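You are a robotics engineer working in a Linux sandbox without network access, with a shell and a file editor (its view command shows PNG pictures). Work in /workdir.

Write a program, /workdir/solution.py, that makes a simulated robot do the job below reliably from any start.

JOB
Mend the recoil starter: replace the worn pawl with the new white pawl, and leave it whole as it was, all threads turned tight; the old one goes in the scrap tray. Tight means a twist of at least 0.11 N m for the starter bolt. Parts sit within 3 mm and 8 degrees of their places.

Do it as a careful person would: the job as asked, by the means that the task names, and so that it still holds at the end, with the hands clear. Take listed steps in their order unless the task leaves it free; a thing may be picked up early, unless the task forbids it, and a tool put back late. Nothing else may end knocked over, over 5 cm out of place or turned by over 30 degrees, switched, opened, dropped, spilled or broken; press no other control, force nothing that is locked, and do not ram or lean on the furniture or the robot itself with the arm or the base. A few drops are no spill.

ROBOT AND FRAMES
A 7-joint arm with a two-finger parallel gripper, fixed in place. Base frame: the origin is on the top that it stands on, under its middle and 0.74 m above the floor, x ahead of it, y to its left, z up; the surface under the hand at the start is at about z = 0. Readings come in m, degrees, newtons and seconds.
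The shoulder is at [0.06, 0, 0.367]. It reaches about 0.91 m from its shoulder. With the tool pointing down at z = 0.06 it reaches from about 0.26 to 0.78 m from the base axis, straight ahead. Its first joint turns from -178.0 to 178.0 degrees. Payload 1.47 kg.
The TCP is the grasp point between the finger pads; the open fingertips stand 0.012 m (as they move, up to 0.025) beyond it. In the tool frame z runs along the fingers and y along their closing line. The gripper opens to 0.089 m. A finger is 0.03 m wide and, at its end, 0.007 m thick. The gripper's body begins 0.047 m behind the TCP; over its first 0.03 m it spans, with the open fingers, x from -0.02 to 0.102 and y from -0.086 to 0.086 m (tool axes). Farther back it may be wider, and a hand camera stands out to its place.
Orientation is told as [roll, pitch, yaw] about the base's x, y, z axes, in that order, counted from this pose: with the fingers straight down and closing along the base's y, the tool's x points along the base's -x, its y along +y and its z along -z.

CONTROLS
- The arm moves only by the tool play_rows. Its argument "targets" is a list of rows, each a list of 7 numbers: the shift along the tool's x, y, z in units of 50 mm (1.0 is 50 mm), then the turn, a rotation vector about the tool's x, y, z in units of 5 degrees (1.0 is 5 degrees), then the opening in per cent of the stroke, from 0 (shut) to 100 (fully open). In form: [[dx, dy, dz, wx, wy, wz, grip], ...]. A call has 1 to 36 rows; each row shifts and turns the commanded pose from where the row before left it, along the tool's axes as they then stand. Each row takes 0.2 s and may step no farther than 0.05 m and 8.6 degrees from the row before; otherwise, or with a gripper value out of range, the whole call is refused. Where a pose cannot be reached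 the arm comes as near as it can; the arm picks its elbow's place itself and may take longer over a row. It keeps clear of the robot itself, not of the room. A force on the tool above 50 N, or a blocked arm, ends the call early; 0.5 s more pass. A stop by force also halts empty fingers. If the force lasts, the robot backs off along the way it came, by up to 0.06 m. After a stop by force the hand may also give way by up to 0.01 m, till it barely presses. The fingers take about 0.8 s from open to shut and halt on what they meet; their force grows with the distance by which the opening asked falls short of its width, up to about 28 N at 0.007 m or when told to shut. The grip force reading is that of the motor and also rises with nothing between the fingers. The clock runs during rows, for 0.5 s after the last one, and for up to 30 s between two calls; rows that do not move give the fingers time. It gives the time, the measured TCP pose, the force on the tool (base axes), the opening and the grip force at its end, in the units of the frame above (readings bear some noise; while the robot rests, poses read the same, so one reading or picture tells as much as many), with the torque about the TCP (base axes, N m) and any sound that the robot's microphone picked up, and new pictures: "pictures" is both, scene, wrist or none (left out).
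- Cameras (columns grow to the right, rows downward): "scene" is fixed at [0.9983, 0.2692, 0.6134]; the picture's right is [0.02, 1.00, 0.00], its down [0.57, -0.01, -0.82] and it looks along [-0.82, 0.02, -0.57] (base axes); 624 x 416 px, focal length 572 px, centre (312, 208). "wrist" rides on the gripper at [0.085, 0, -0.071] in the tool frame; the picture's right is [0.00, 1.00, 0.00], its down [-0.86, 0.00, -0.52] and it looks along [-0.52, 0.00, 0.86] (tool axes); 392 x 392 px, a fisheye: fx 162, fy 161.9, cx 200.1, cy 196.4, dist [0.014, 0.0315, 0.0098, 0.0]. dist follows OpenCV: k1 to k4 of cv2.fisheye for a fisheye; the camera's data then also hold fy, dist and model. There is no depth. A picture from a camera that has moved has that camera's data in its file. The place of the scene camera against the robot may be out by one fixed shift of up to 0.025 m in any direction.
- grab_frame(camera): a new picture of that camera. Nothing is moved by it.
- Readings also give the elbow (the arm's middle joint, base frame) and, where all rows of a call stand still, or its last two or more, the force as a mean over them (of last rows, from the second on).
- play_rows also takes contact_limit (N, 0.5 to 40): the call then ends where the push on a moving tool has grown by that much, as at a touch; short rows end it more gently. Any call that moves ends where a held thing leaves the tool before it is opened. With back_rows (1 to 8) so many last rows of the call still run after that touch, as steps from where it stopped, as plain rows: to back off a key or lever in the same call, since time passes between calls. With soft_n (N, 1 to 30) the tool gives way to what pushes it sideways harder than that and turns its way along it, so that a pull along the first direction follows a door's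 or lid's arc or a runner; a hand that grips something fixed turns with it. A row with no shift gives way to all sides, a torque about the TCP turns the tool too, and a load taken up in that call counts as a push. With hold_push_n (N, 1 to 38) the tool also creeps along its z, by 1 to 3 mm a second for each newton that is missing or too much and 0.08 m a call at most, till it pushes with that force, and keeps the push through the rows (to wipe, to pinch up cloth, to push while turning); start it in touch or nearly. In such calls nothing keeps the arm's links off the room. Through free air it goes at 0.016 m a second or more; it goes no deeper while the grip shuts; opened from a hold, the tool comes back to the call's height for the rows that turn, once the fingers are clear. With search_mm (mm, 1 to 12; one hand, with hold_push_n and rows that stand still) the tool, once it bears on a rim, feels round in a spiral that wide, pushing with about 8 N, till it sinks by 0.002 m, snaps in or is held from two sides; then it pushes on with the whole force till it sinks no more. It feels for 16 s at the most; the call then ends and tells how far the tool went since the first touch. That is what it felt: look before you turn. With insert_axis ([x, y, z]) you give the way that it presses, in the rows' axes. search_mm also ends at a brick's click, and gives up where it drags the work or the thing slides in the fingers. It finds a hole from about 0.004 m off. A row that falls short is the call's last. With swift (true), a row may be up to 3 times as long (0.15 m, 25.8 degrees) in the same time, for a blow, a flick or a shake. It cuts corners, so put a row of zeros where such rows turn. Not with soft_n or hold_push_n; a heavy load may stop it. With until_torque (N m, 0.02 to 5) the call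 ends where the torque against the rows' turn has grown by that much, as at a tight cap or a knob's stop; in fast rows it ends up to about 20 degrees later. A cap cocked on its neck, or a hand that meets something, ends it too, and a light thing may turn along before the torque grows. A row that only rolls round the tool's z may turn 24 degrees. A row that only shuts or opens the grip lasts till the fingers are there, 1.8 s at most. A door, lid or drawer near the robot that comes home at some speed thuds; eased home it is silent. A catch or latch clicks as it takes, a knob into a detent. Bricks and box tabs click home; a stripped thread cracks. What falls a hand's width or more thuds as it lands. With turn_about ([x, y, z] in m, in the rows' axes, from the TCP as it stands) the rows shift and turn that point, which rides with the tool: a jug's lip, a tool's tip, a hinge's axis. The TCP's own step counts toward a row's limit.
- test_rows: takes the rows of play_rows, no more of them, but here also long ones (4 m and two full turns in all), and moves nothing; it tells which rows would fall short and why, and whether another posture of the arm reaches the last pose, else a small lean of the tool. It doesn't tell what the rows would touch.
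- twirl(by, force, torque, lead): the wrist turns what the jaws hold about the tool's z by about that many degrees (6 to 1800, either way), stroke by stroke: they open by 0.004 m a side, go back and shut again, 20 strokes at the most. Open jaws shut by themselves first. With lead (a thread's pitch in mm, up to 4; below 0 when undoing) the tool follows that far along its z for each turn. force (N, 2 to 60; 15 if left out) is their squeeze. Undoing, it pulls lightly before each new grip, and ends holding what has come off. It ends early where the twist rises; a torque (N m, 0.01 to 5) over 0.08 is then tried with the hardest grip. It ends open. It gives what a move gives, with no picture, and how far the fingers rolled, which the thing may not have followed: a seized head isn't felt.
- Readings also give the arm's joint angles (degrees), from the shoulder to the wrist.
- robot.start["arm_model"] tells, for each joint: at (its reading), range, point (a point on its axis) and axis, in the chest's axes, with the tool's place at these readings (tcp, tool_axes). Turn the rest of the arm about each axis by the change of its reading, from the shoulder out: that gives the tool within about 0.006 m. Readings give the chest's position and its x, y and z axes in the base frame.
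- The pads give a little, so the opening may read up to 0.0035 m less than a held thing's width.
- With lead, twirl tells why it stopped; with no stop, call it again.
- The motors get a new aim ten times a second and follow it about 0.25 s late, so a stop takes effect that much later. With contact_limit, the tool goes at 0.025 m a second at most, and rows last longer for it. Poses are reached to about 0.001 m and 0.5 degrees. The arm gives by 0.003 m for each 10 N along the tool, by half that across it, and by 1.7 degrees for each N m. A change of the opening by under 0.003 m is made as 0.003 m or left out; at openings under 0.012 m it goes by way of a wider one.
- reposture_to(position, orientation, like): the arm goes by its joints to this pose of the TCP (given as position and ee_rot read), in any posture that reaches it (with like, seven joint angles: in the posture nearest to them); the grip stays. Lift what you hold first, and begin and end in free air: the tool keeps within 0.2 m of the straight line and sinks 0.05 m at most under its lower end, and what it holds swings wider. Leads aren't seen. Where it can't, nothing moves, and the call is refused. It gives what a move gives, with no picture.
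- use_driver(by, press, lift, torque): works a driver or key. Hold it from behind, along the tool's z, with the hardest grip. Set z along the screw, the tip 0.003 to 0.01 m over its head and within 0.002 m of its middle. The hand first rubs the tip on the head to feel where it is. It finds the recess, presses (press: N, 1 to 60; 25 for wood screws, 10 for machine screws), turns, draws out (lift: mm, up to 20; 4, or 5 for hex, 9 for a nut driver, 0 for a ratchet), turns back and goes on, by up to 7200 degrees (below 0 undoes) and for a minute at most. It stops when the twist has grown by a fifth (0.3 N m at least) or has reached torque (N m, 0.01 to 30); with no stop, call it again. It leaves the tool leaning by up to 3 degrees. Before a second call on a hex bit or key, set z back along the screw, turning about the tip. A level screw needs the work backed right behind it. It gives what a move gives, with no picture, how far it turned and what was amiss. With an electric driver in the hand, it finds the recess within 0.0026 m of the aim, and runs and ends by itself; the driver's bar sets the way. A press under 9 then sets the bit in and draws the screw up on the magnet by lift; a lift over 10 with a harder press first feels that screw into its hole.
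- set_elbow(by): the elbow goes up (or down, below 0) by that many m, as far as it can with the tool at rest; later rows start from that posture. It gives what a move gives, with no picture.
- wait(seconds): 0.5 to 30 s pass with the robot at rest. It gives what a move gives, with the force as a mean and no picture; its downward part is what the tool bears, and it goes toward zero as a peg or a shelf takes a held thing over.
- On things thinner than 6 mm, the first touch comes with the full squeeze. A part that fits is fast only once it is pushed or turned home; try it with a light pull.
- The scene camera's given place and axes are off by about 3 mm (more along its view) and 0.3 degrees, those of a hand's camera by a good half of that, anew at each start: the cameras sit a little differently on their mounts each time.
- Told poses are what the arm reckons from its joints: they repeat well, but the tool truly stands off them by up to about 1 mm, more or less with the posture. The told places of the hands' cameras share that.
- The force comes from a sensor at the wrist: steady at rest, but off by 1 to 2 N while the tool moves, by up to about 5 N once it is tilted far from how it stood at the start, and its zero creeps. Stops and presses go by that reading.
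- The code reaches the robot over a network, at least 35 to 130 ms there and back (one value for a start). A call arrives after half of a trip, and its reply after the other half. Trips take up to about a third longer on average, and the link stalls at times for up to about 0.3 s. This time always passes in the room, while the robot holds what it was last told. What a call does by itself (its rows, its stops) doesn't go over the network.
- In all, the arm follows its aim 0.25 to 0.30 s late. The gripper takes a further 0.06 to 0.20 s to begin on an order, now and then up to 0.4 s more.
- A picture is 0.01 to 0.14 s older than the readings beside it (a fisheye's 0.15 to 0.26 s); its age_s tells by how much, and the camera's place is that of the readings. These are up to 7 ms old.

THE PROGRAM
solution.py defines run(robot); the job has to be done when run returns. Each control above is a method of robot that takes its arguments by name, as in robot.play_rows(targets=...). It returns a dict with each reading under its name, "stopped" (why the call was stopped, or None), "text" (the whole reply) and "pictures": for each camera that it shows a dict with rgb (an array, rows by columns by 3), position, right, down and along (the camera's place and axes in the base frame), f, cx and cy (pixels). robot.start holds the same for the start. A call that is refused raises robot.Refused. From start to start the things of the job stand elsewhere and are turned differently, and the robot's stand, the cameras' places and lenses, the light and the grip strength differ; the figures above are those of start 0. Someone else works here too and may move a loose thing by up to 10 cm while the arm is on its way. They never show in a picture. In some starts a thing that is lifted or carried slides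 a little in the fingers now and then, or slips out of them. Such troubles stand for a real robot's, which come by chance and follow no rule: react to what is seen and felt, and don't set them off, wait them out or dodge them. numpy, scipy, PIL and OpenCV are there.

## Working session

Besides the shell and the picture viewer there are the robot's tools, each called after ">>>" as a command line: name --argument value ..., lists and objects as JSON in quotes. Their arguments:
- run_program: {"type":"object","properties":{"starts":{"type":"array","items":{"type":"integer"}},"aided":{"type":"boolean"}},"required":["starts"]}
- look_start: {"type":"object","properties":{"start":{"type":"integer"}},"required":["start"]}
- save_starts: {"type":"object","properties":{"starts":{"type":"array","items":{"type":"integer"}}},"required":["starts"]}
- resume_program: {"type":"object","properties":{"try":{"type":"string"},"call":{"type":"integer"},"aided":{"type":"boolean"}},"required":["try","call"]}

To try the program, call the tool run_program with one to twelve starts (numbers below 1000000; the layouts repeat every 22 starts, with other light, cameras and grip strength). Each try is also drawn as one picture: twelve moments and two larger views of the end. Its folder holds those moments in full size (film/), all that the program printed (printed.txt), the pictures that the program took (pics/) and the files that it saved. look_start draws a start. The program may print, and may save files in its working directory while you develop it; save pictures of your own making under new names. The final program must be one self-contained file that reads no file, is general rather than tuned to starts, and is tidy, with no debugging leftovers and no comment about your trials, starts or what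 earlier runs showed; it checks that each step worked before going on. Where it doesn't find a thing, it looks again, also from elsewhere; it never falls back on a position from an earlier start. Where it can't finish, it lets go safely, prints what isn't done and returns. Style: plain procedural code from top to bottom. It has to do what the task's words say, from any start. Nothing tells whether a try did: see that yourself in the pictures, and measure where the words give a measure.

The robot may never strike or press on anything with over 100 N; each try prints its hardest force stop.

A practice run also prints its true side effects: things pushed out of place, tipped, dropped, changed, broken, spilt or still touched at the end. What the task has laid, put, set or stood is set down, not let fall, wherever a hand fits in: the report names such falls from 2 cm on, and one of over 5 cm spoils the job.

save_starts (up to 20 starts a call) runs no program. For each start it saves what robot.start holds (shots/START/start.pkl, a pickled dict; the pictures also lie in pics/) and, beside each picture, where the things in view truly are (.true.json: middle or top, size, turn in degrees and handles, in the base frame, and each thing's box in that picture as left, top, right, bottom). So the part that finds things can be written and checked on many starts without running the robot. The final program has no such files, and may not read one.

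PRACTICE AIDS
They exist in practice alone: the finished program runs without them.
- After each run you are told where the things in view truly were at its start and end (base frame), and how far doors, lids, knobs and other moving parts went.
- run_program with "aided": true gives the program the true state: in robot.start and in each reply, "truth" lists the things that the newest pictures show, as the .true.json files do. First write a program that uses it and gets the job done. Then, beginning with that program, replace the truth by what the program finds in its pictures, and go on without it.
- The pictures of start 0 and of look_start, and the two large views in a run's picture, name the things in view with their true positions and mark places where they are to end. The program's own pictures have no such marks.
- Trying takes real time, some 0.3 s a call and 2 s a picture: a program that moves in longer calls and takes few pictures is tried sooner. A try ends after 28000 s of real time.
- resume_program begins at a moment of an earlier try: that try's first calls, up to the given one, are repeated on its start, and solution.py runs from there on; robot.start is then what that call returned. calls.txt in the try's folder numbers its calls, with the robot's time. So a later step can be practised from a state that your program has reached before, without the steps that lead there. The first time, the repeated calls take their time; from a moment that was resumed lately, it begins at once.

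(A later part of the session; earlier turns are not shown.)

```bash
cd /workdir && wc src/*.py && cat src/p0*.py src/p1*.py
```

```text
   66   636  4112 src/p0_head.py
  248  1363 10921 src/p1_core.py
  386  2507 20657 src/p2_vision.py
  321  1974 16360 src/p3_plan.py
  253  1555 12075 src/p4_hands.py
  274  1340 11842 src/p5_job.py
   74   323  2932 src/p6_run.py
 1622  9698 78899 total
"""Mend the recoil starter: swap its worn pawl for the new white one and close it up again.

A pose of the hand is (x, y, z, heading, lean), in metres and degrees.  The heading is the
way the hand camera sticks out; a positive lean points the fingers that way, camera up.
The closing line of the fingers is always level.  The pose of a thing is (x, y, z, heading,
roll), where only the pawl ever has a roll.  All state lives in the dict `job`.
"""
import cv2
import numpy as np
from scipy import ndimage
from scipy.optimize import least_squares
from scipy.spatial.transform import Rotation

UP = np.array([0.0, 0.0, 1.0])

# The robot.
SHOULDER = np.array([0.06, 0.0, 0.367])
UPPER_ARM, FOREARM = (0.293, 0.0525), (0.3425, 0.0775)   # length along the link, sideways offset
WRIST_BACK, WRIST_SIDE = 0.247, 0.076
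STROKE = 0.089
FINGER_HALF = 0.015
GIVE = np.array([0.00015, 0.00015, 0.0003])              # m per N, tool axes
CAMERA = np.array([0.085, 0.0, -0.071])                  # the hand camera, tool frame
STAND = np.array([(0.135, 0.21, 0.1), (-0.135, 0.21, 0.1), (-0.135, -0.13, 0.1), (0.135, -0.13, 0.1)])
STAND_POST = (-0.1, 0.165)
LOW_LEAN = 65.0                                          # the flattest that the hand comes down to the bench

# The starter: origin under its post, x toward the pull handle.
RIM_TOP, RIM_OUTER, RIM_INNER = 0.030, 0.084, 0.0723
LUG_ANGLES, LUG_CIRCLE, LUG_RADIUS, LUG_HOLE = (60, 180, 300), 0.092, 0.008, 0.003
HANDLE_OUT = 0.112
REEL_TOP, POST_TOP, PEG_OUT = 0.0314, 0.061, 0.029
PLATE_RADIUS, HUB_WIDTH, WASHER_WIDTH, WASHER_THICK = 0.038, 0.024, 0.033, 0.005
BOLT_SHANK, BOLT_HEAD, PITCH = 0.022, 0.012, 0.00125     # the bolt's origin is under its flange
BOLT_THICK, BOLT_FLATS, BOLT_FLANGE = 0.008, 0.014, 0.021
SWING, TWIST = 240.0, 0.16                               # one stroke of the wrist; N m to tighten to
PRESS = 15.0                                             # N on the bolt that keep the starter from turning with it
THREAD = 0.0078                                          # how far the bolt rises before it is free
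# For the parts on the post: the height of their seat, their width in the fingers, the fingertips' height above the seat.
SEATS = {"bolt": 0.062, "washer": 0.057, "plate": 0.044}
GRIPS = {"bolt": (BOLT_FLATS, 0.005), "washer": (WASHER_WIDTH, 0.0), "plate": (HUB_WIDTH, 0.0048)}
FACETS = {"washer": 30.0, "plate": 45.0}                 # headings this far apart give the same, firmest grip

# A pawl: origin in the middle of its body, y toward the tip, x toward the bent side, the peg along -z.
PAWL_LENGTH, PAWL_WIDTH, PAWL_THICK = 0.036, 0.012, 0.012
PAWL_CORNERS = [(0.005, 0.005), (0.001, 0.018), (-0.006, 0.014)]
PEG_END, PEG_RADIUS = np.array([0.0, -0.012, -0.0155]), 0.0035

BLOCK_TOP, BLOCK_HOLE, HOLE_DEPTH = 0.016, np.array([0.0, -0.012, 0.016]), 0.011

# Mixes of red, green and blue in which each thing stands out bright; of several, the darkest counts.
TINTS = {"starter": (1, -1, 0), "tray": (-1, 1, 0), "block": (0.2, 1, -0.4), "pawl": (-0.3, 0.3, 1),
         "washer": (-1, 0, 1), "plate": (-0.3, 1.3, -1), "worn pawl": (0.3, 1, -1.5),
         "bolt": ((-0.7, 0.3, 1), (1.3, 0, -0.7))}
# The least contrast and the least share of fitting outline for a thing to count as seen.
SURE = {"starter": (0.4, 0.5), "tray": (0.22, 0.4), "block": (0.15, 0.55), "pawl": (0.3, 0.62),
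        "washer": (0.3, 0.5), "plate": (0.2, 0.5), "worn pawl": (0.15, 0.5), "bolt": (0.2, 0.3)}
# Which parts of a thing's pose can be seen, and the turn after which it looks alike.
FREE = {name: (0, 1) if name in ("washer", "plate") else (0, 1, 3) for name in SURE}
ALIKE = {"starter": 120, "tray": 180, "block": 360, "washer": 0.01, "plate": 0.01}
LYING = {"pawl": 0.006, "worn pawl": 0.006, "bolt": 0.01}   # height of the origin of a thing that lies on the bench
BOLT_LIES = 108.0                                        # the roll of a bolt that lies on its flange and its head
SURVEY_HEIGHT, MAP_CELL = 0.31, 0.004
OVER_ALL = 0.105                                         # below this height the hand comes down slowly
LEAFLET_LEAN = 30.0


class Trouble(Exception):
    """A step did not work out."""


# ---------------------------------------------------------------- geometry

def wrap(angle, period=360.0):
    return (angle + period / 2) % period - period / 2


def turn(axis, angle):
    return Rotation.from_euler(axis, angle, degrees=True).as_matrix()


def toward(heading):
    a = np.radians(heading)
    return np.stack([np.cos(a), np.sin(a), 0 * a], -1)


def unit(v):
    return v / (np.linalg.norm(v, axis=-1, keepdims=True) + 1e-12)


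def at_height(place, z):
    return np.array([place[0], place[1], z])


def bearing(place):
    """Direction of a place as seen from the arm's first joint."""
    place = np.asarray(place)
    return np.degrees(np.arctan2(place[..., 1] - SHOULDER[1], place[..., 0] - SHOULDER[0]))


def hand_axes(heading, lean):
    angles = np.stack(np.broadcast_arrays(heading, -np.asarray(lean), 180.0), -1)
    return turn("ZYX", angles)


def tip_reach(width):
    """How far the fingertips stand beyond the TCP at an opening."""
    return float(np.interp(width, [0, 0.008, 0.018, 0.031, 0.045, 0.067, 0.089],
                           [0.0245, 0.025, 0.0253, 0.0249, 0.0237, 0.0197, 0.0122]))


def pose_for(place, point, heading, lean=0.0):
    """The pose that brings `point` (tool frame) to `place`."""
    return np.r_[np.asarray(place) - hand_axes(heading, lean) @ point, heading, lean]


def raised(pose, dz):
    return pose + [0, 0, dz, 0, 0]


# ---------------------------------------------------------------- reach and clearance

def postures(job, poses):
    """Best arm posture for each pose: joint angles, cost (inf if out of reach), wrist, elbow."""
    def angle(a, b, about):
        return np.degrees(np.arctan2(np.sum(np.cross(a, b) * about, -1), np.sum(a * b, -1)))

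    poses = np.atleast_2d(poses)
    axes = hand_axes(poses[:, 3], poses[:, 4])
    q7 = np.tile(np.arange(-165.0, 166.0, 7.5), 2)
    branch = np.repeat([1.0, -1.0], len(q7) // 2)[:, None]
    z = axes[:, None, :, 2]
    x6 = np.einsum("nij,kj->nki", axes, toward(-q7))
    wrist = poses[:, None, :3] - WRIST_BACK * z - WRIST_SIDE * x6
    a6 = np.cross(x6, z)
    span = np.linalg.norm(wrist - SHOULDER, axis=-1, keepdims=True)
    out = (wrist - SHOULDER) / span
    upper, fore = np.hypot(*UPPER_ARM), np.hypot(*FOREARM)
    with np.errstate(invalid="ignore", divide="ignore"):
        along = (span ** 2 + upper ** 2 - fore ** 2) / (2 * span)
        aside = np.sqrt(upper ** 2 - along ** 2)
        slope3 = np.arctan2(aside, along) + np.arctan2(UPPER_ARM[1], UPPER_ARM[0])
        slope5 = np.arctan2(-aside, span - along) - np.arctan2(FOREARM[1], FOREARM[0])
        share = np.sum(a6 * out, -1, keepdims=True)
        rest = unit(a6 - share * out)
        c = -share / np.tan(slope5) / np.sqrt(1 - share ** 2)
        side = c * rest + branch * np.sqrt(1 - c ** 2) * np.cross(out, rest)
        a3 = np.cos(slope3) * out + np.sin(slope3) * side
        a5 = np.cos(slope5) * out + np.sin(slope5) * side
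        a4 = np.cross(side, out)
        a2 = unit(np.cross(UP, a3))
        a2 *= np.sign(np.sum(a2 * a4, -1, keepdims=True))
        q = np.stack([np.degrees(np.arctan2(-a2[..., 0], a2[..., 1])), angle(UP, a3, a2), angle(a2, a4, a3),
                      np.degrees(slope3 - slope5)[..., 0], angle(a4, a6, a5), angle(a5, z, a6),
                      np.broadcast_to(q7, span.shape[:2])], -1)
        elbow = SHOULDER + along * out + aside * side
        low, high = job["limits"].T
        margin = np.minimum(q - low, high - q)
        margin[..., 3] = np.minimum(margin[..., 3] + 6, q[..., 3] - 30)
        margin[..., 5] = np.minimum(margin[..., 5], q[..., 5] + 5)
        cost = (np.sum((np.maximum(25 - margin, 0) / 20) ** 2, -1) + 3 * a4[..., 2] ** 2
                + 0.3 * (q[..., 6] / 150) ** 2 + 0.5 * (q[..., 4] / 90) ** 2)
        good = (margin.min(-1) > 6) & (side[..., 2] > 0.4) & (abs(a4[..., 2]) < 0.6)
    cost = np.where(good, cost, np.inf)
    best = np.arange(len(poses)), np.argmin(cost, 1)
    return q[best], cost[best], wrist[best], elbow[best]


# ---------------------------------------------------------------- moving

def note(job, reply):
    job["reply"] = reply
    job["place"] = np.array(reply["position"], float)
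    job["axes"] = turn("xyz", reply["ee_rot"]) @ np.diag([-1.0, 1.0, -1.0])
    job["force"] = reply["contact_force"] - job["no force"]
    job["width"] = reply["width"]
    return reply


def pose_now(job):
    """The pose that the arm was last told to hold."""
    axes = job["aim_axes"]
    heading = np.degrees(np.arctan2(axes[0, 1], -axes[1, 1]))
    return np.r_[job["aim"], heading, np.degrees(np.arctan2(axes[2, 0], -axes[2, 2]))]


def holding(job):
    """Whether the fingers still stand as wide as the thing that they took."""
    return bool(job["held"]) and job["width"] > job["held width"] - 0.004


def play(job, poses, **options):
    """One row for each pose.  Returns why the arm stopped early, or None."""
    for first in range(0, len(poses), 36):
        part = np.array(poses[first:first + 36])
        places = np.vstack([job["aim"], part[:, :3]])
        axes = np.concatenate([job["aim_axes"][None], hand_axes(part[:, 3], part[:, 4])])
        back = axes[:-1].transpose(0, 2, 1)
        shifts = np.einsum("nij,nj->ni", back, np.diff(places, axis=0))
        turns = Rotation.from_matrix(back @ axes[1:]).as_rotvec(degrees=True)
        rows = np.c_[shifts / 0.05, turns / 5, np.full(len(part), 100 * job["opening"] / STROKE)]
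        if np.linalg.norm(turns[0]) > 8.5:
            level_hand(job)
            return play(job, poses[first:], **options)
        stopped = note(job, job["robot"].play_rows(targets=np.round(rows, 6).tolist(), **options))["stopped"]
        track_aim(job, places, axes, stopped)
        if job["held"] and not holding(job):
            raise Trouble(f"the {job['held'][0]} slipped from the fingers")
        if stopped:
            return stopped
    return None


def level_hand(job):
    """Take out the sideways tilt that an arm at the end of its reach may be left with."""
    axes = hand_axes(*pose_now(job)[3:])
    tilt = Rotation.from_matrix(job["aim_axes"].T @ axes).as_rotvec(degrees=True)
    count = int(np.linalg.norm(tilt) / 8) + 1
    row = [0, 0, 0, *(tilt / count / 5).tolist(), 100 * job["opening"] / STROKE]
    note(job, job["robot"].play_rows(targets=[row] * count))
    job["aim_axes"] = axes


def track_aim(job, places, axes, stopped):
    """Follow the commanded pose: readings scatter around it, so they only nudge the estimate."""
    seen = job["place"] - job["axes"] @ (GIVE * (job["force"] @ job["axes"]))
    aim, aim_axes = places[-1], axes[-1]
    if stopped:
        share = np.linspace(0, 1, 100)[:, None, None]
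        way = (places[:-1] + share * np.diff(places, axis=0)).reshape(-1, 3)
        aim = way[np.argmin(np.linalg.norm(way - seen, axis=1))]
    moved = np.ptp(places, axis=0).max() > 0.001
    job["aim"] = aim + (seen - aim) * np.where(abs(seen - aim) > 0.0018, 1.0, 0.15 * moved)
    off = Rotation.from_matrix(aim_axes.T @ job["axes"]).as_rotvec(degrees=True)
    turned = abs(axes - axes[0]).max() > 0.05
    off *= np.where(abs(off) > 1.2, 1.0, 0.15 * turned)
    job["aim_axes"] = aim_axes @ Rotation.from_rotvec(off, degrees=True).as_matrix()


def leg(start, end, step, swing):
    """Poses from start to end; long legs curve around the robot, and the wrist stays in range."""
    end = np.array(end, float)
    a, b = bearing(start), bearing(end)
    end[3] = start[3] + wrap(end[3] - start[3])
    if abs(end[3] - start[3] - (b - a)) > 20:
        end[3] = start[3] + (b - a) + wrap(end[3] - b) - wrap(start[3] - a)
    near, far = (np.hypot(*(p[:2] - SHOULDER[:2])) for p in (start, end))
    length = np.linalg.norm([far - near, np.radians(b - a) * max(near, far), end[2] - start[2]])
    count = int(np.ceil(max(length / step, np.hypot(*(end - start)[3:]) / swing, 1)))
    share = np.arange(1, count + 1) / count
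    poses = start + share[:, None] * (end - start)
    if length > 0.06:
        poses[:, :2] = SHOULDER[:2] + (near + share * (far - near))[:, None] * toward(a + share * (b - a))[:, :2]
    return list(poses)


def go(job, *stations, step=0.03, swing=8.0, rest=0, **options):
    poses = [pose_now(job)]
    for station in stations:
        poses += leg(poses[-1], station, step, swing)
    return play(job, poses[1:] + poses[-1:] * rest, **options)


def feel_down(job, depth, limit=3.0, step=0.002):
    """Sink by up to `depth`.  True if something was met."""
    return bool(go(job, raised(pose_now(job), -depth), step=step, contact_limit=limit))


def set_opening(job, width):
    job["opening"] = min(width, STROKE)
    note(job, job["robot"].play_rows(targets=[[0, 0, 0, 0, 0, 0, 100 * job["opening"] / STROKE]]))


def spin(job, angle, sink=0.0, pace=20.0, push=0.0, **options):
    """Roll the upright hand clockwise, sinking a little and pushing lightly.  Returns why it stopped early, or None."""
    count, grip = int(np.ceil(abs(angle) / pace)), 100 * job["opening"] / STROKE
    rows = [[0, 0, sink / count / 0.05, 0, 0, angle / count / 5, grip]] * count
    if push:
        down, up = ([[0, 0, sign * push * GIVE[2] / 3 / 0.05, 0, 0, 0, grip]] * 3 for sign in (1, -1))
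        rows = down + rows + up
    stopped = note(job, job["robot"].play_rows(targets=rows, **options))["stopped"]
    job["aim"] = job["place"] if stopped else job["aim"] - sink * UP
    if stopped:
        turned = Rotation.from_matrix(job["aim_axes"].T @ job["axes"]).as_rotvec(degrees=True)[2]
        angle = angle / 2 + wrap(turned - angle / 2)
    job["aim_axes"] = job["aim_axes"] @ turn("z", angle)
    return stopped


def bear_down(job, push):
    """Shift the aim slowly till the hand pushes down with about that force."""
    for _ in range(3):
        missing = push - job["force"][2]
        if abs(missing) > 2.5:
            go(job, raised(pose_now(job), -GIVE[2] * missing), step=0.0004 if missing > 0 else 0.001, rest=3)


def raise_elbow(job):
    """The arm lets its elbow wander; bring it back up, the tool at rest."""
    _, cost, _, elbow = postures(job, pose_now(job))
    missing = elbow[0, 2] - job["reply"]["elbow"][2]
    if np.isfinite(cost[0]) and missing > 0.025:
        note(job, job["robot"].set_elbow(by=float(missing)))


def begin(robot):
    job = {"robot": robot, "opening": STROKE, "mount": np.zeros(6), "things": {}, "held": None,
           "no force": np.zeros(3), "tried": [], "side": 0, "bolt stands": False, "flats": 0.0, "turned": {},
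           "seated": {"bolt", "washer", "plate", "worn pawl", "good pawl"},
           "limits": np.array(robot.start["arm_model"]["range"]),
           "fixed": np.vstack([edge_points(STAND, 0.02)] + [disc(0.03, z, at=STAND_POST)[::4] for z in (0.2, 0.3, 0.4)])}
    note(job, robot.start)
    job["aim"], job["aim_axes"] = job["place"], job["axes"]
    return job
```

```bash
cd /workdir && cat src/p3*.py
```

```text
# ---------------------------------------------------------------- keeping clear

def edge_points(corners, spacing):
    """Points along the top outline of a convex piece."""
    hull = cv2.convexHull(np.float32(corners[:, :2]))[:, 0]
    hull = np.vstack([hull, hull[:1]])
    run = np.r_[0, np.cumsum(np.linalg.norm(np.diff(hull, axis=0), axis=1))]
    at = np.linspace(0, run[-1], int(run[-1] / spacing) + 4)
    return np.c_[np.interp(at, run, hull[:, 0]), np.interp(at, run, hull[:, 1]), np.full(len(at), corners[:, 2].max())]


def seat(job, name):
    """The pose of a part in its place on the starter.  The worn pawl's side is 0 or 180 degrees from the handle."""
    starter = job["things"]["starter"]
    if name in SEATS:
        return raised(starter, SEATS[name])
    reel = starter + [0, 0, 0, job["side"] + 180 * (name == "good pawl"), 0]
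    return np.r_[placed(reel, [PEG_OUT, -PEG_END[1], REEL_TOP + PAWL_THICK / 2]), reel[3:]]


def obstacles(job, without=()):
    """Points on all that the hand must not touch."""
    extras = {"starter": [box(0.013, 0.042, 0.03) + [HANDLE_OUT, 0, 0], disc(0.06, 0.026), disc(0.04, REEL_TOP),
                          disc(0.0105, SEATS["plate"]), disc(0.007, POST_TOP)],
              "block": [box(0.013, 0.016, BLOCK_TOP)], "plate": [disc(HUB_WIDTH / 2, 0.013)]}
    points, things = [job["fixed"]], dict(job["things"])
    things.update({name: seat(job, name) for name in job["seated"] if "starter" in things})
    for name, pose in things.items():
        if name not in without:
            points += [edge_points(placed(pose, piece), 0.006) for piece in shape_of(name)[0] + extras.get(name, [])]
    return np.vstack(points)


def clearance(job, poses, width, without=()):
    """For each pose, how far the hand and its load are from anything else."""
    tip, half = tip_reach(width), width / 2
    boxes = [((-FINGER_HALF, 0, tip - 0.02), (FINGER_HALF, half + 0.008, tip)),
             ((-FINGER_HALF, 0, tip - 0.05), (FINGER_HALF, half + 0.018, tip - 0.016)),
             ((-0.02, 0, -0.05), (0.02, half + 0.042, tip - 0.04)),
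             ((-0.025, 0, -0.1), (0.03, 0.086, -0.047)),
             ((0, 0, -0.15), (0.105, 0.035, -0.047)),
             ((-0.045, 0, -0.3), (0.05, 0.06, -0.09))]
    if job["held"]:
        load = np.vstack(shape_of(job["held"][0])[0]) @ job["held"][2].T + job["held"][1]
        load[:, 1] = abs(load[:, 1])
        boxes.append((load.min(0) * [1, 0, 1], load.max(0)))
    low, high = np.array(boxes).transpose(1, 0, 2)
    points, gaps = obstacles(job, without), []
    for pose in np.atleast_2d(poses):
        axes = hand_axes(*pose[3:])
        own = (points - pose[:3]) @ axes
        own[:, 1] = abs(own[:, 1])
        own = own[(abs(own[:, 0]) < 0.16) & (own[:, 1] < 0.14), None]
        outside = np.maximum(low - own, own - high)
        gap = np.linalg.norm(np.maximum(outside, 0), axis=-1) + np.minimum(outside.max(-1), 0)
        gap[:, 3:6] -= 0.008
        bench = pose[2] + np.minimum(low[3:6] * axes[2], high[3:6] * axes[2]).sum(1).min()
        gaps.append(min(gap.min(initial=0.05), bench - 0.006))
    return np.array(gaps)


def easiest(job, plans, width, without=(), extra=0.0):
    """Index of the plan (one pose or several) that is best in reach and clearest."""
    plans = np.array(plans).reshape(len(plans), -1, 5)
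    _, cost, wrists, _ = postures(job, plans.reshape(-1, 5))
    cost, wrists = cost.reshape(plans.shape[:2]).sum(1) + extra, wrists.reshape(len(plans), -1, 1, 3)
    best, least = None, np.inf
    for index in np.argsort(cost):
        if cost[index] >= least:
            break
        gap = min(clearance(job, plans[index], np.broadcast_to(width, len(plans))[index], without).min(),
                  np.linalg.norm(wrists[index] - job["fixed"], axis=-1).min() - 0.08)
        total = cost[index] + 6 * max(1 - gap / 0.012, 0) ** 2 + 8000 * max(0.0015 - gap, 0)
        if total < least:
            best, least = index, total
    if best is None:
        raise Trouble("a place is out of reach")
    return best


def travel(job, pose):
    """Up, across at the lowest clear height, and down to the pose.  The hand goes across upright if it can."""
    start, ways = pose_now(job), []
    for z in np.arange(max(start[2], pose[2], 0.04), 0.37, 0.01):
        way = [np.r_[end[:2], z, end[3], lean] for end, lean in ((start, start[4]), (start, 0), (pose, 0), (pose, pose[4]))]
        upright = np.isfinite(postures(job, way[1:3])[1]) & (abs(wrap(pose[3] - start[3])) > 15)
        way = [station for station, kept in zip(way, (True, *upright, True)) if kept]
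        path = [step for a, b in zip(way, way[1:]) for step in leg(a, b, 0.02, 8)]
        ways.append((clearance(job, path, job["width"]).min(), way))
        if ways[-1][0] > 0.01:
            break
    way = [start] + max(ways, key=lambda way: way[0])[1]
    way.append(np.r_[pose[:2], np.clip(OVER_ALL, pose[2], way[-1][2]), pose[3:]])
    corners = [b for a, b in zip(way, way[1:]) if abs(b - a).max() > 0.001 for _ in range(2)]
    stopped = go(job, *corners, way[-1], rest=1)
    if not stopped and way[-1][2] > pose[2]:
        stopped = go(job, pose, step=0.005, contact_limit=8)
    if stopped:
        raise Trouble("the arm was stopped on its way: " + stopped)
    raise_elbow(job)
    job["no force"] = job["no force"] + job["force"]
    if np.linalg.norm(job["place"] - pose[:3]) > 0.004:
        raise Trouble("a place is out of reach")


def free_places(job, radius, spacing):
    """Places on the bare bench with that much room around them."""
    room = ndimage.distance_transform_edt(job["bare"]) * MAP_CELL
    stride = round(spacing / MAP_CELL)
    places = job["grid"][::stride, ::stride][room[::stride, ::stride] > radius]
    gaps = np.linalg.norm(places[:, None, :2] - obstacles(job)[:, :2], axis=-1).min(1)
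    return places[gaps > radius]


def edge_risk(job, places):
    """How much less a place is liked because a part dropped there might go over the edge of the bench."""
    return 50 * np.maximum(0.13 - on_grid(job["grid"], job["inland"], places), 0)


def stances(place, leans=(0,)):
    """Headings all round, with leans, for working at a place."""
    return [(bearing(place) + heading, lean) for lean in leans for heading in range(-150, 151, 15)]


# ---------------------------------------------------------------- looking

def look_down_on(job, place, heading=None, height=0.17):
    """A hand picture with the camera straight above a place."""
    heading = pose_now(job)[3] - bearing(job["aim"]) + bearing(place) if heading is None else heading
    poses = np.array([pose_for(at_height(place, height + more), CAMERA, *stance)
                      for more in (0, 0.04, 0.1) for stance in stances(place, (0, -15, -30, 15))])
    extra = abs(wrap(poses[:, 3] - heading)) / 120 + abs(poses[:, 4]) / 25 + 20 * poses[:, 2]
    travel(job, poses[easiest(job, poses, job["width"], extra=extra)])
    return hand_picture(job)


def other_part(job, name, pose):
    """Whether a small part that might be taken for this one is known to be there."""
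    others = [seat(job, other) for other in job["seated"] if "pawl" in other and other != name]
    others += [place for other, place in job["things"].items() if other in LYING and other != name]
    return name in LYING and any(np.linalg.norm(pose[:2] - other[:2]) < 0.014 for other in others)


def on_bench(job, name, found):
    """The marks that lie on the bench and not within another thing."""
    def possible(pose):
        around = pose[:3] + disc(abs(shape_of(name)[0][0][:, :2]).max() + 0.03, 0)
        taken = any(cv2.pointPolygonTest(cv2.convexHull(np.float32(placed(place, shape_of(other)[0][0])[:, :2])),
                                         tuple(pose[:2]), True) > -0.002
                    for other, place in job["things"].items() if other in ("starter", "tray", "block") and other != name)
        bench = on_grid(job["grid"], job["bench"], np.vstack([pose[:3], around]))
        return bench[0] and bench.mean() > 0.3 and not taken and not other_part(job, name, pose)
    return [mark for mark in found if possible(mark[1])]


def recognise(job, name, pictures, middle, half):
    """The pose of a thing on the bench near `middle`, or None."""
    found = on_bench(job, name, marks(pictures, name, middle, half, LYING.get(name, 0)))
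    pose, share = best_fit(pictures, name, [mark for mark in found[:4] if mark[0] > SURE[name][0]])
    return pose if share > SURE[name][1] else None


def look_for(job, name, lead, heading):
    """Look down on the place of a lead, then on the thing itself if it lies off to one side.  Gives its pose or None."""
    pose = None
    for _ in range(3):
        picture = look_down_on(job, lead, heading, {"starter": 0.21, "tray": 0.24}.get(name, 0.17))
        pose = recognise(job, name, [picture], lead, 0.14)
        if pose is None:
            break
        job["things"][name] = pose
        if np.linalg.norm(pose[:2] - lead[:2]) < 0.02:
            break
        lead = pose
    return pose


def find(job, name, heading=None):
    """Look at a thing from above: where it last was, else wherever something like it shows."""
    leads = [job["things"][name]] if name in job["things"] else []
    for aside in (0, 60, -60, None):
        for index, lead in enumerate(leads):
            if all(np.linalg.norm(lead[:2] - other[:2]) > 0.04 for other in leads[:index]) and in_reach(lead):
                pose = look_for(job, name, lead, heading)
                if pose is not None:
                    return pose
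        if aside is None:
            raise Trouble(f"the {name} is not to be seen")
        views = job["survey"]
        if leads or aside:
            views = [high_pictures(job, facing)[0] for facing in aside + wound(job) * np.array([45, -45])]
            heading = bearing(job["middle"]) - 1.5 * aside
        found = [on_bench(job, name, marks(pictures, name, job["middle"], 0.55, LYING.get(name, 0)))[:2]
                 for pictures in (views, [scene_picture(job)])]
        leads = [pose for _, pose in sorted(found[0] + found[1], key=lambda mark: -mark[0])]


def hover(job, name, pose_by):
    """Go to a pose that hangs on where a thing is, and look again from there.  Gives the thing's pose."""
    for doubt in (0.95, 0.8, 0.65, 0.5):
        old = job["things"][name]
        travel(job, pose_by())
        picture = hand_picture(job)
        guess = np.r_[old[:3], starter_turn([picture], old), 0] if name == "starter" else old
        pose, share = fit_shape([picture], name, guess, FREE[name] + (2,) * (name == "starter"))
        seen = share > doubt * SURE[name][1]
        pose = pose if seen else find(job, name)
        pose[3] = old[3] + wrap(pose[3] - old[3], 180 if name == "block" and job["bolt stands"] else ALIKE[name])
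        job["things"][name] = pose
        if seen and np.linalg.norm(pose[:2] - old[:2]) < 0.004:
            return pose
    raise Trouble(f"the {name} is not where it seems to be")


def locate(job, name):
    """Find a part that got away, at any height: near where it was, on the starter, in the tray, or on the bench."""
    things = job["things"]
    for spot in (things.pop(name, things["starter"]), things["starter"], things["tray"]):
        for _ in range(2):
            pictures = [look_down_on(job, spot[:3] + 0.045 * toward(angle), height=0.2) for angle in (0, 120, 240)]
            pose, share = spot_fallen(job, name, pictures, spot)
            if share < 0.8 * SURE[name][1]:
                break
            if np.linalg.norm(pose[:2] - spot[:2]) < 0.045:
                return pose
            spot = pose
    return find(job, name)


def spot_fallen(job, name, pictures, middle):
    """The likeliest pose of a fallen part near `middle`, and its share."""
    found = [mark for z in np.arange(0, 0.07, 0.015) for mark in marks(pictures, name, middle, 0.13, z + LYING.get(name, 0))
             if on_grid(job["grid"], job["bench"], mark[1])[0] and not other_part(job, name, mark[1])]
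    return best_fit(pictures, name, sorted(found, key=lambda mark: -mark[0])[:6], fallen=True)


def in_reach(place):
    return 0.1 < np.linalg.norm(place[:2] - SHOULDER[:2]) < 0.87


def high_pictures(job, facing, shifts=((0, 0),)):
    """Hand pictures from high above the work."""
    middle = job["middle"]
    place = SHOULDER + toward(bearing(middle)) * np.clip(np.linalg.norm(middle[:2] - SHOULDER[:2]), 0.35, 0.55)
    pictures = []
    for shift in shifts:
        travel(job, np.r_[place[:2] + shift, SURVEY_HEIGHT, bearing(middle) + facing, 0])
        pictures.append(hand_picture(job))
    return pictures


def wound(job):
    """To which side the wrist is wound: 1 or -1."""
    return 1 if wrap(pose_now(job)[3] - bearing(job["aim"])) > 0 else -1


def first_look(job):
    """The rough middle of the work: between the starter and the tray."""
    go(job, np.r_[job["aim"][:2], max(job["aim"][2], SURVEY_HEIGHT), pose_now(job)[3], 0], rest=2)
    raise_elbow(job)
    for facing in (90, 0, -90, None):
        pictures = [scene_picture(job), hand_picture(job)]
        best = [max([mark for picture in pictures for mark in marks([picture], name, SHOULDER, 0.75)],
                    key=lambda mark: mark[0], default=(0, None)) for name in ("starter", "tray")]
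        if best[0][0] > SURE["starter"][0]:
            near = best[1][0] > SURE["tray"][0] and np.linalg.norm(best[1][1][:2] - best[0][1][:2]) < 0.55
            return (best[0][1] + best[int(near)][1])[:3] / 2
        if facing is not None:
            travel(job, np.r_[job["aim"], bearing(job["aim"]) + facing, 0])
    raise Trouble("the starter is not to be seen")


def learn_mount(job):
    """Learn how the hand camera truly sits, from four views of the starter that have to agree."""
    for _ in range(3):
        starter, views = job["things"]["starter"], []
        place = SHOULDER + toward(bearing(starter)) * max(np.linalg.norm(starter[:2] - SHOULDER[:2]), 0.24)
        side = wound(job)
        for facing, z in ((120, 0.15), (40, 0.1), (-40, 0.15), (-120, 0.1)):
            travel(job, np.r_[place[:2], z, bearing(starter) + side * facing, 0])
            views.append(hand_picture(job))
        starter = best_fit(views[-2:], "starter", marks(views[-2:], "starter", starter, 0.14)[:1])[0]
        if starter is None:
            break
        job["things"]["starter"] = starter
        starter, share = fit_shape(views, "starter", np.r_[starter, np.zeros(6)], (0, 1, 3, *range(5, 11)))
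        if share > 0.7:
            job["things"]["starter"], job["mount"] = starter[:5], starter[5:]
            return
    raise Trouble("the views of the starter do not agree")


def survey(job):
    """Find the things, the free bench and the leaflet."""
    job["middle"] = first_look(job)
    pictures, high, side = [], np.zeros((0, 3)), wound(job)
    for facing in (45, -45, -120, 120, 0):
        pictures += high_pictures(job, side * facing, ((0, 0), (0.05, 0), (0, 0.05)))
        high = np.vstack([high, high_points(pictures[-3:])])
        starter, share = best_fit(pictures[-1:], "starter", marks(pictures[-3:], "starter", job["middle"], 0.4)[:1])
        face, back = leaflet_face(high, starter) if share > 0.3 else ([], None)
        if facing != 45 and len(face) > 40:
            break
    if len(face) < 12:
        raise Trouble("the starter and its leaflet are not to be seen")
    job["grid"] = level_grid(at_height(job["middle"], 0), 0.65, MAP_CELL)
    job["bare"] = bare_bench(pictures, job["grid"], starter)
    board, job["leaflet"] = leaning_board(face, back, job["grid"], job["bare"])
    job["fixed"] = np.vstack([job["fixed"], board])
    top = cv2.fillConvexPoly(np.uint8(job["bare"]), cv2.convexHull(np.int32(np.argwhere(job["bare"].T))), 1) > 0
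    in_front = job["grid"] @ job["leaflet"][:3] + job["leaflet"][3] < 0
    job["bench"] = (top | ~mosaic(pictures, job["grid"])[1]) & in_front | ndimage.binary_fill_holes(job["bare"])
    job["inland"] = ndimage.distance_transform_edt(top) * MAP_CELL
    job["things"]["starter"] = starter
    learn_mount(job)
    job["survey"] = [remounted(picture, job["mount"]) for picture in pictures]
    for name in ("tray", "block"):
        pose = recognise(job, name, job["survey"], job["middle"], 0.55)
        job["things"][name] = find(job, name) if pose is None else pose
```

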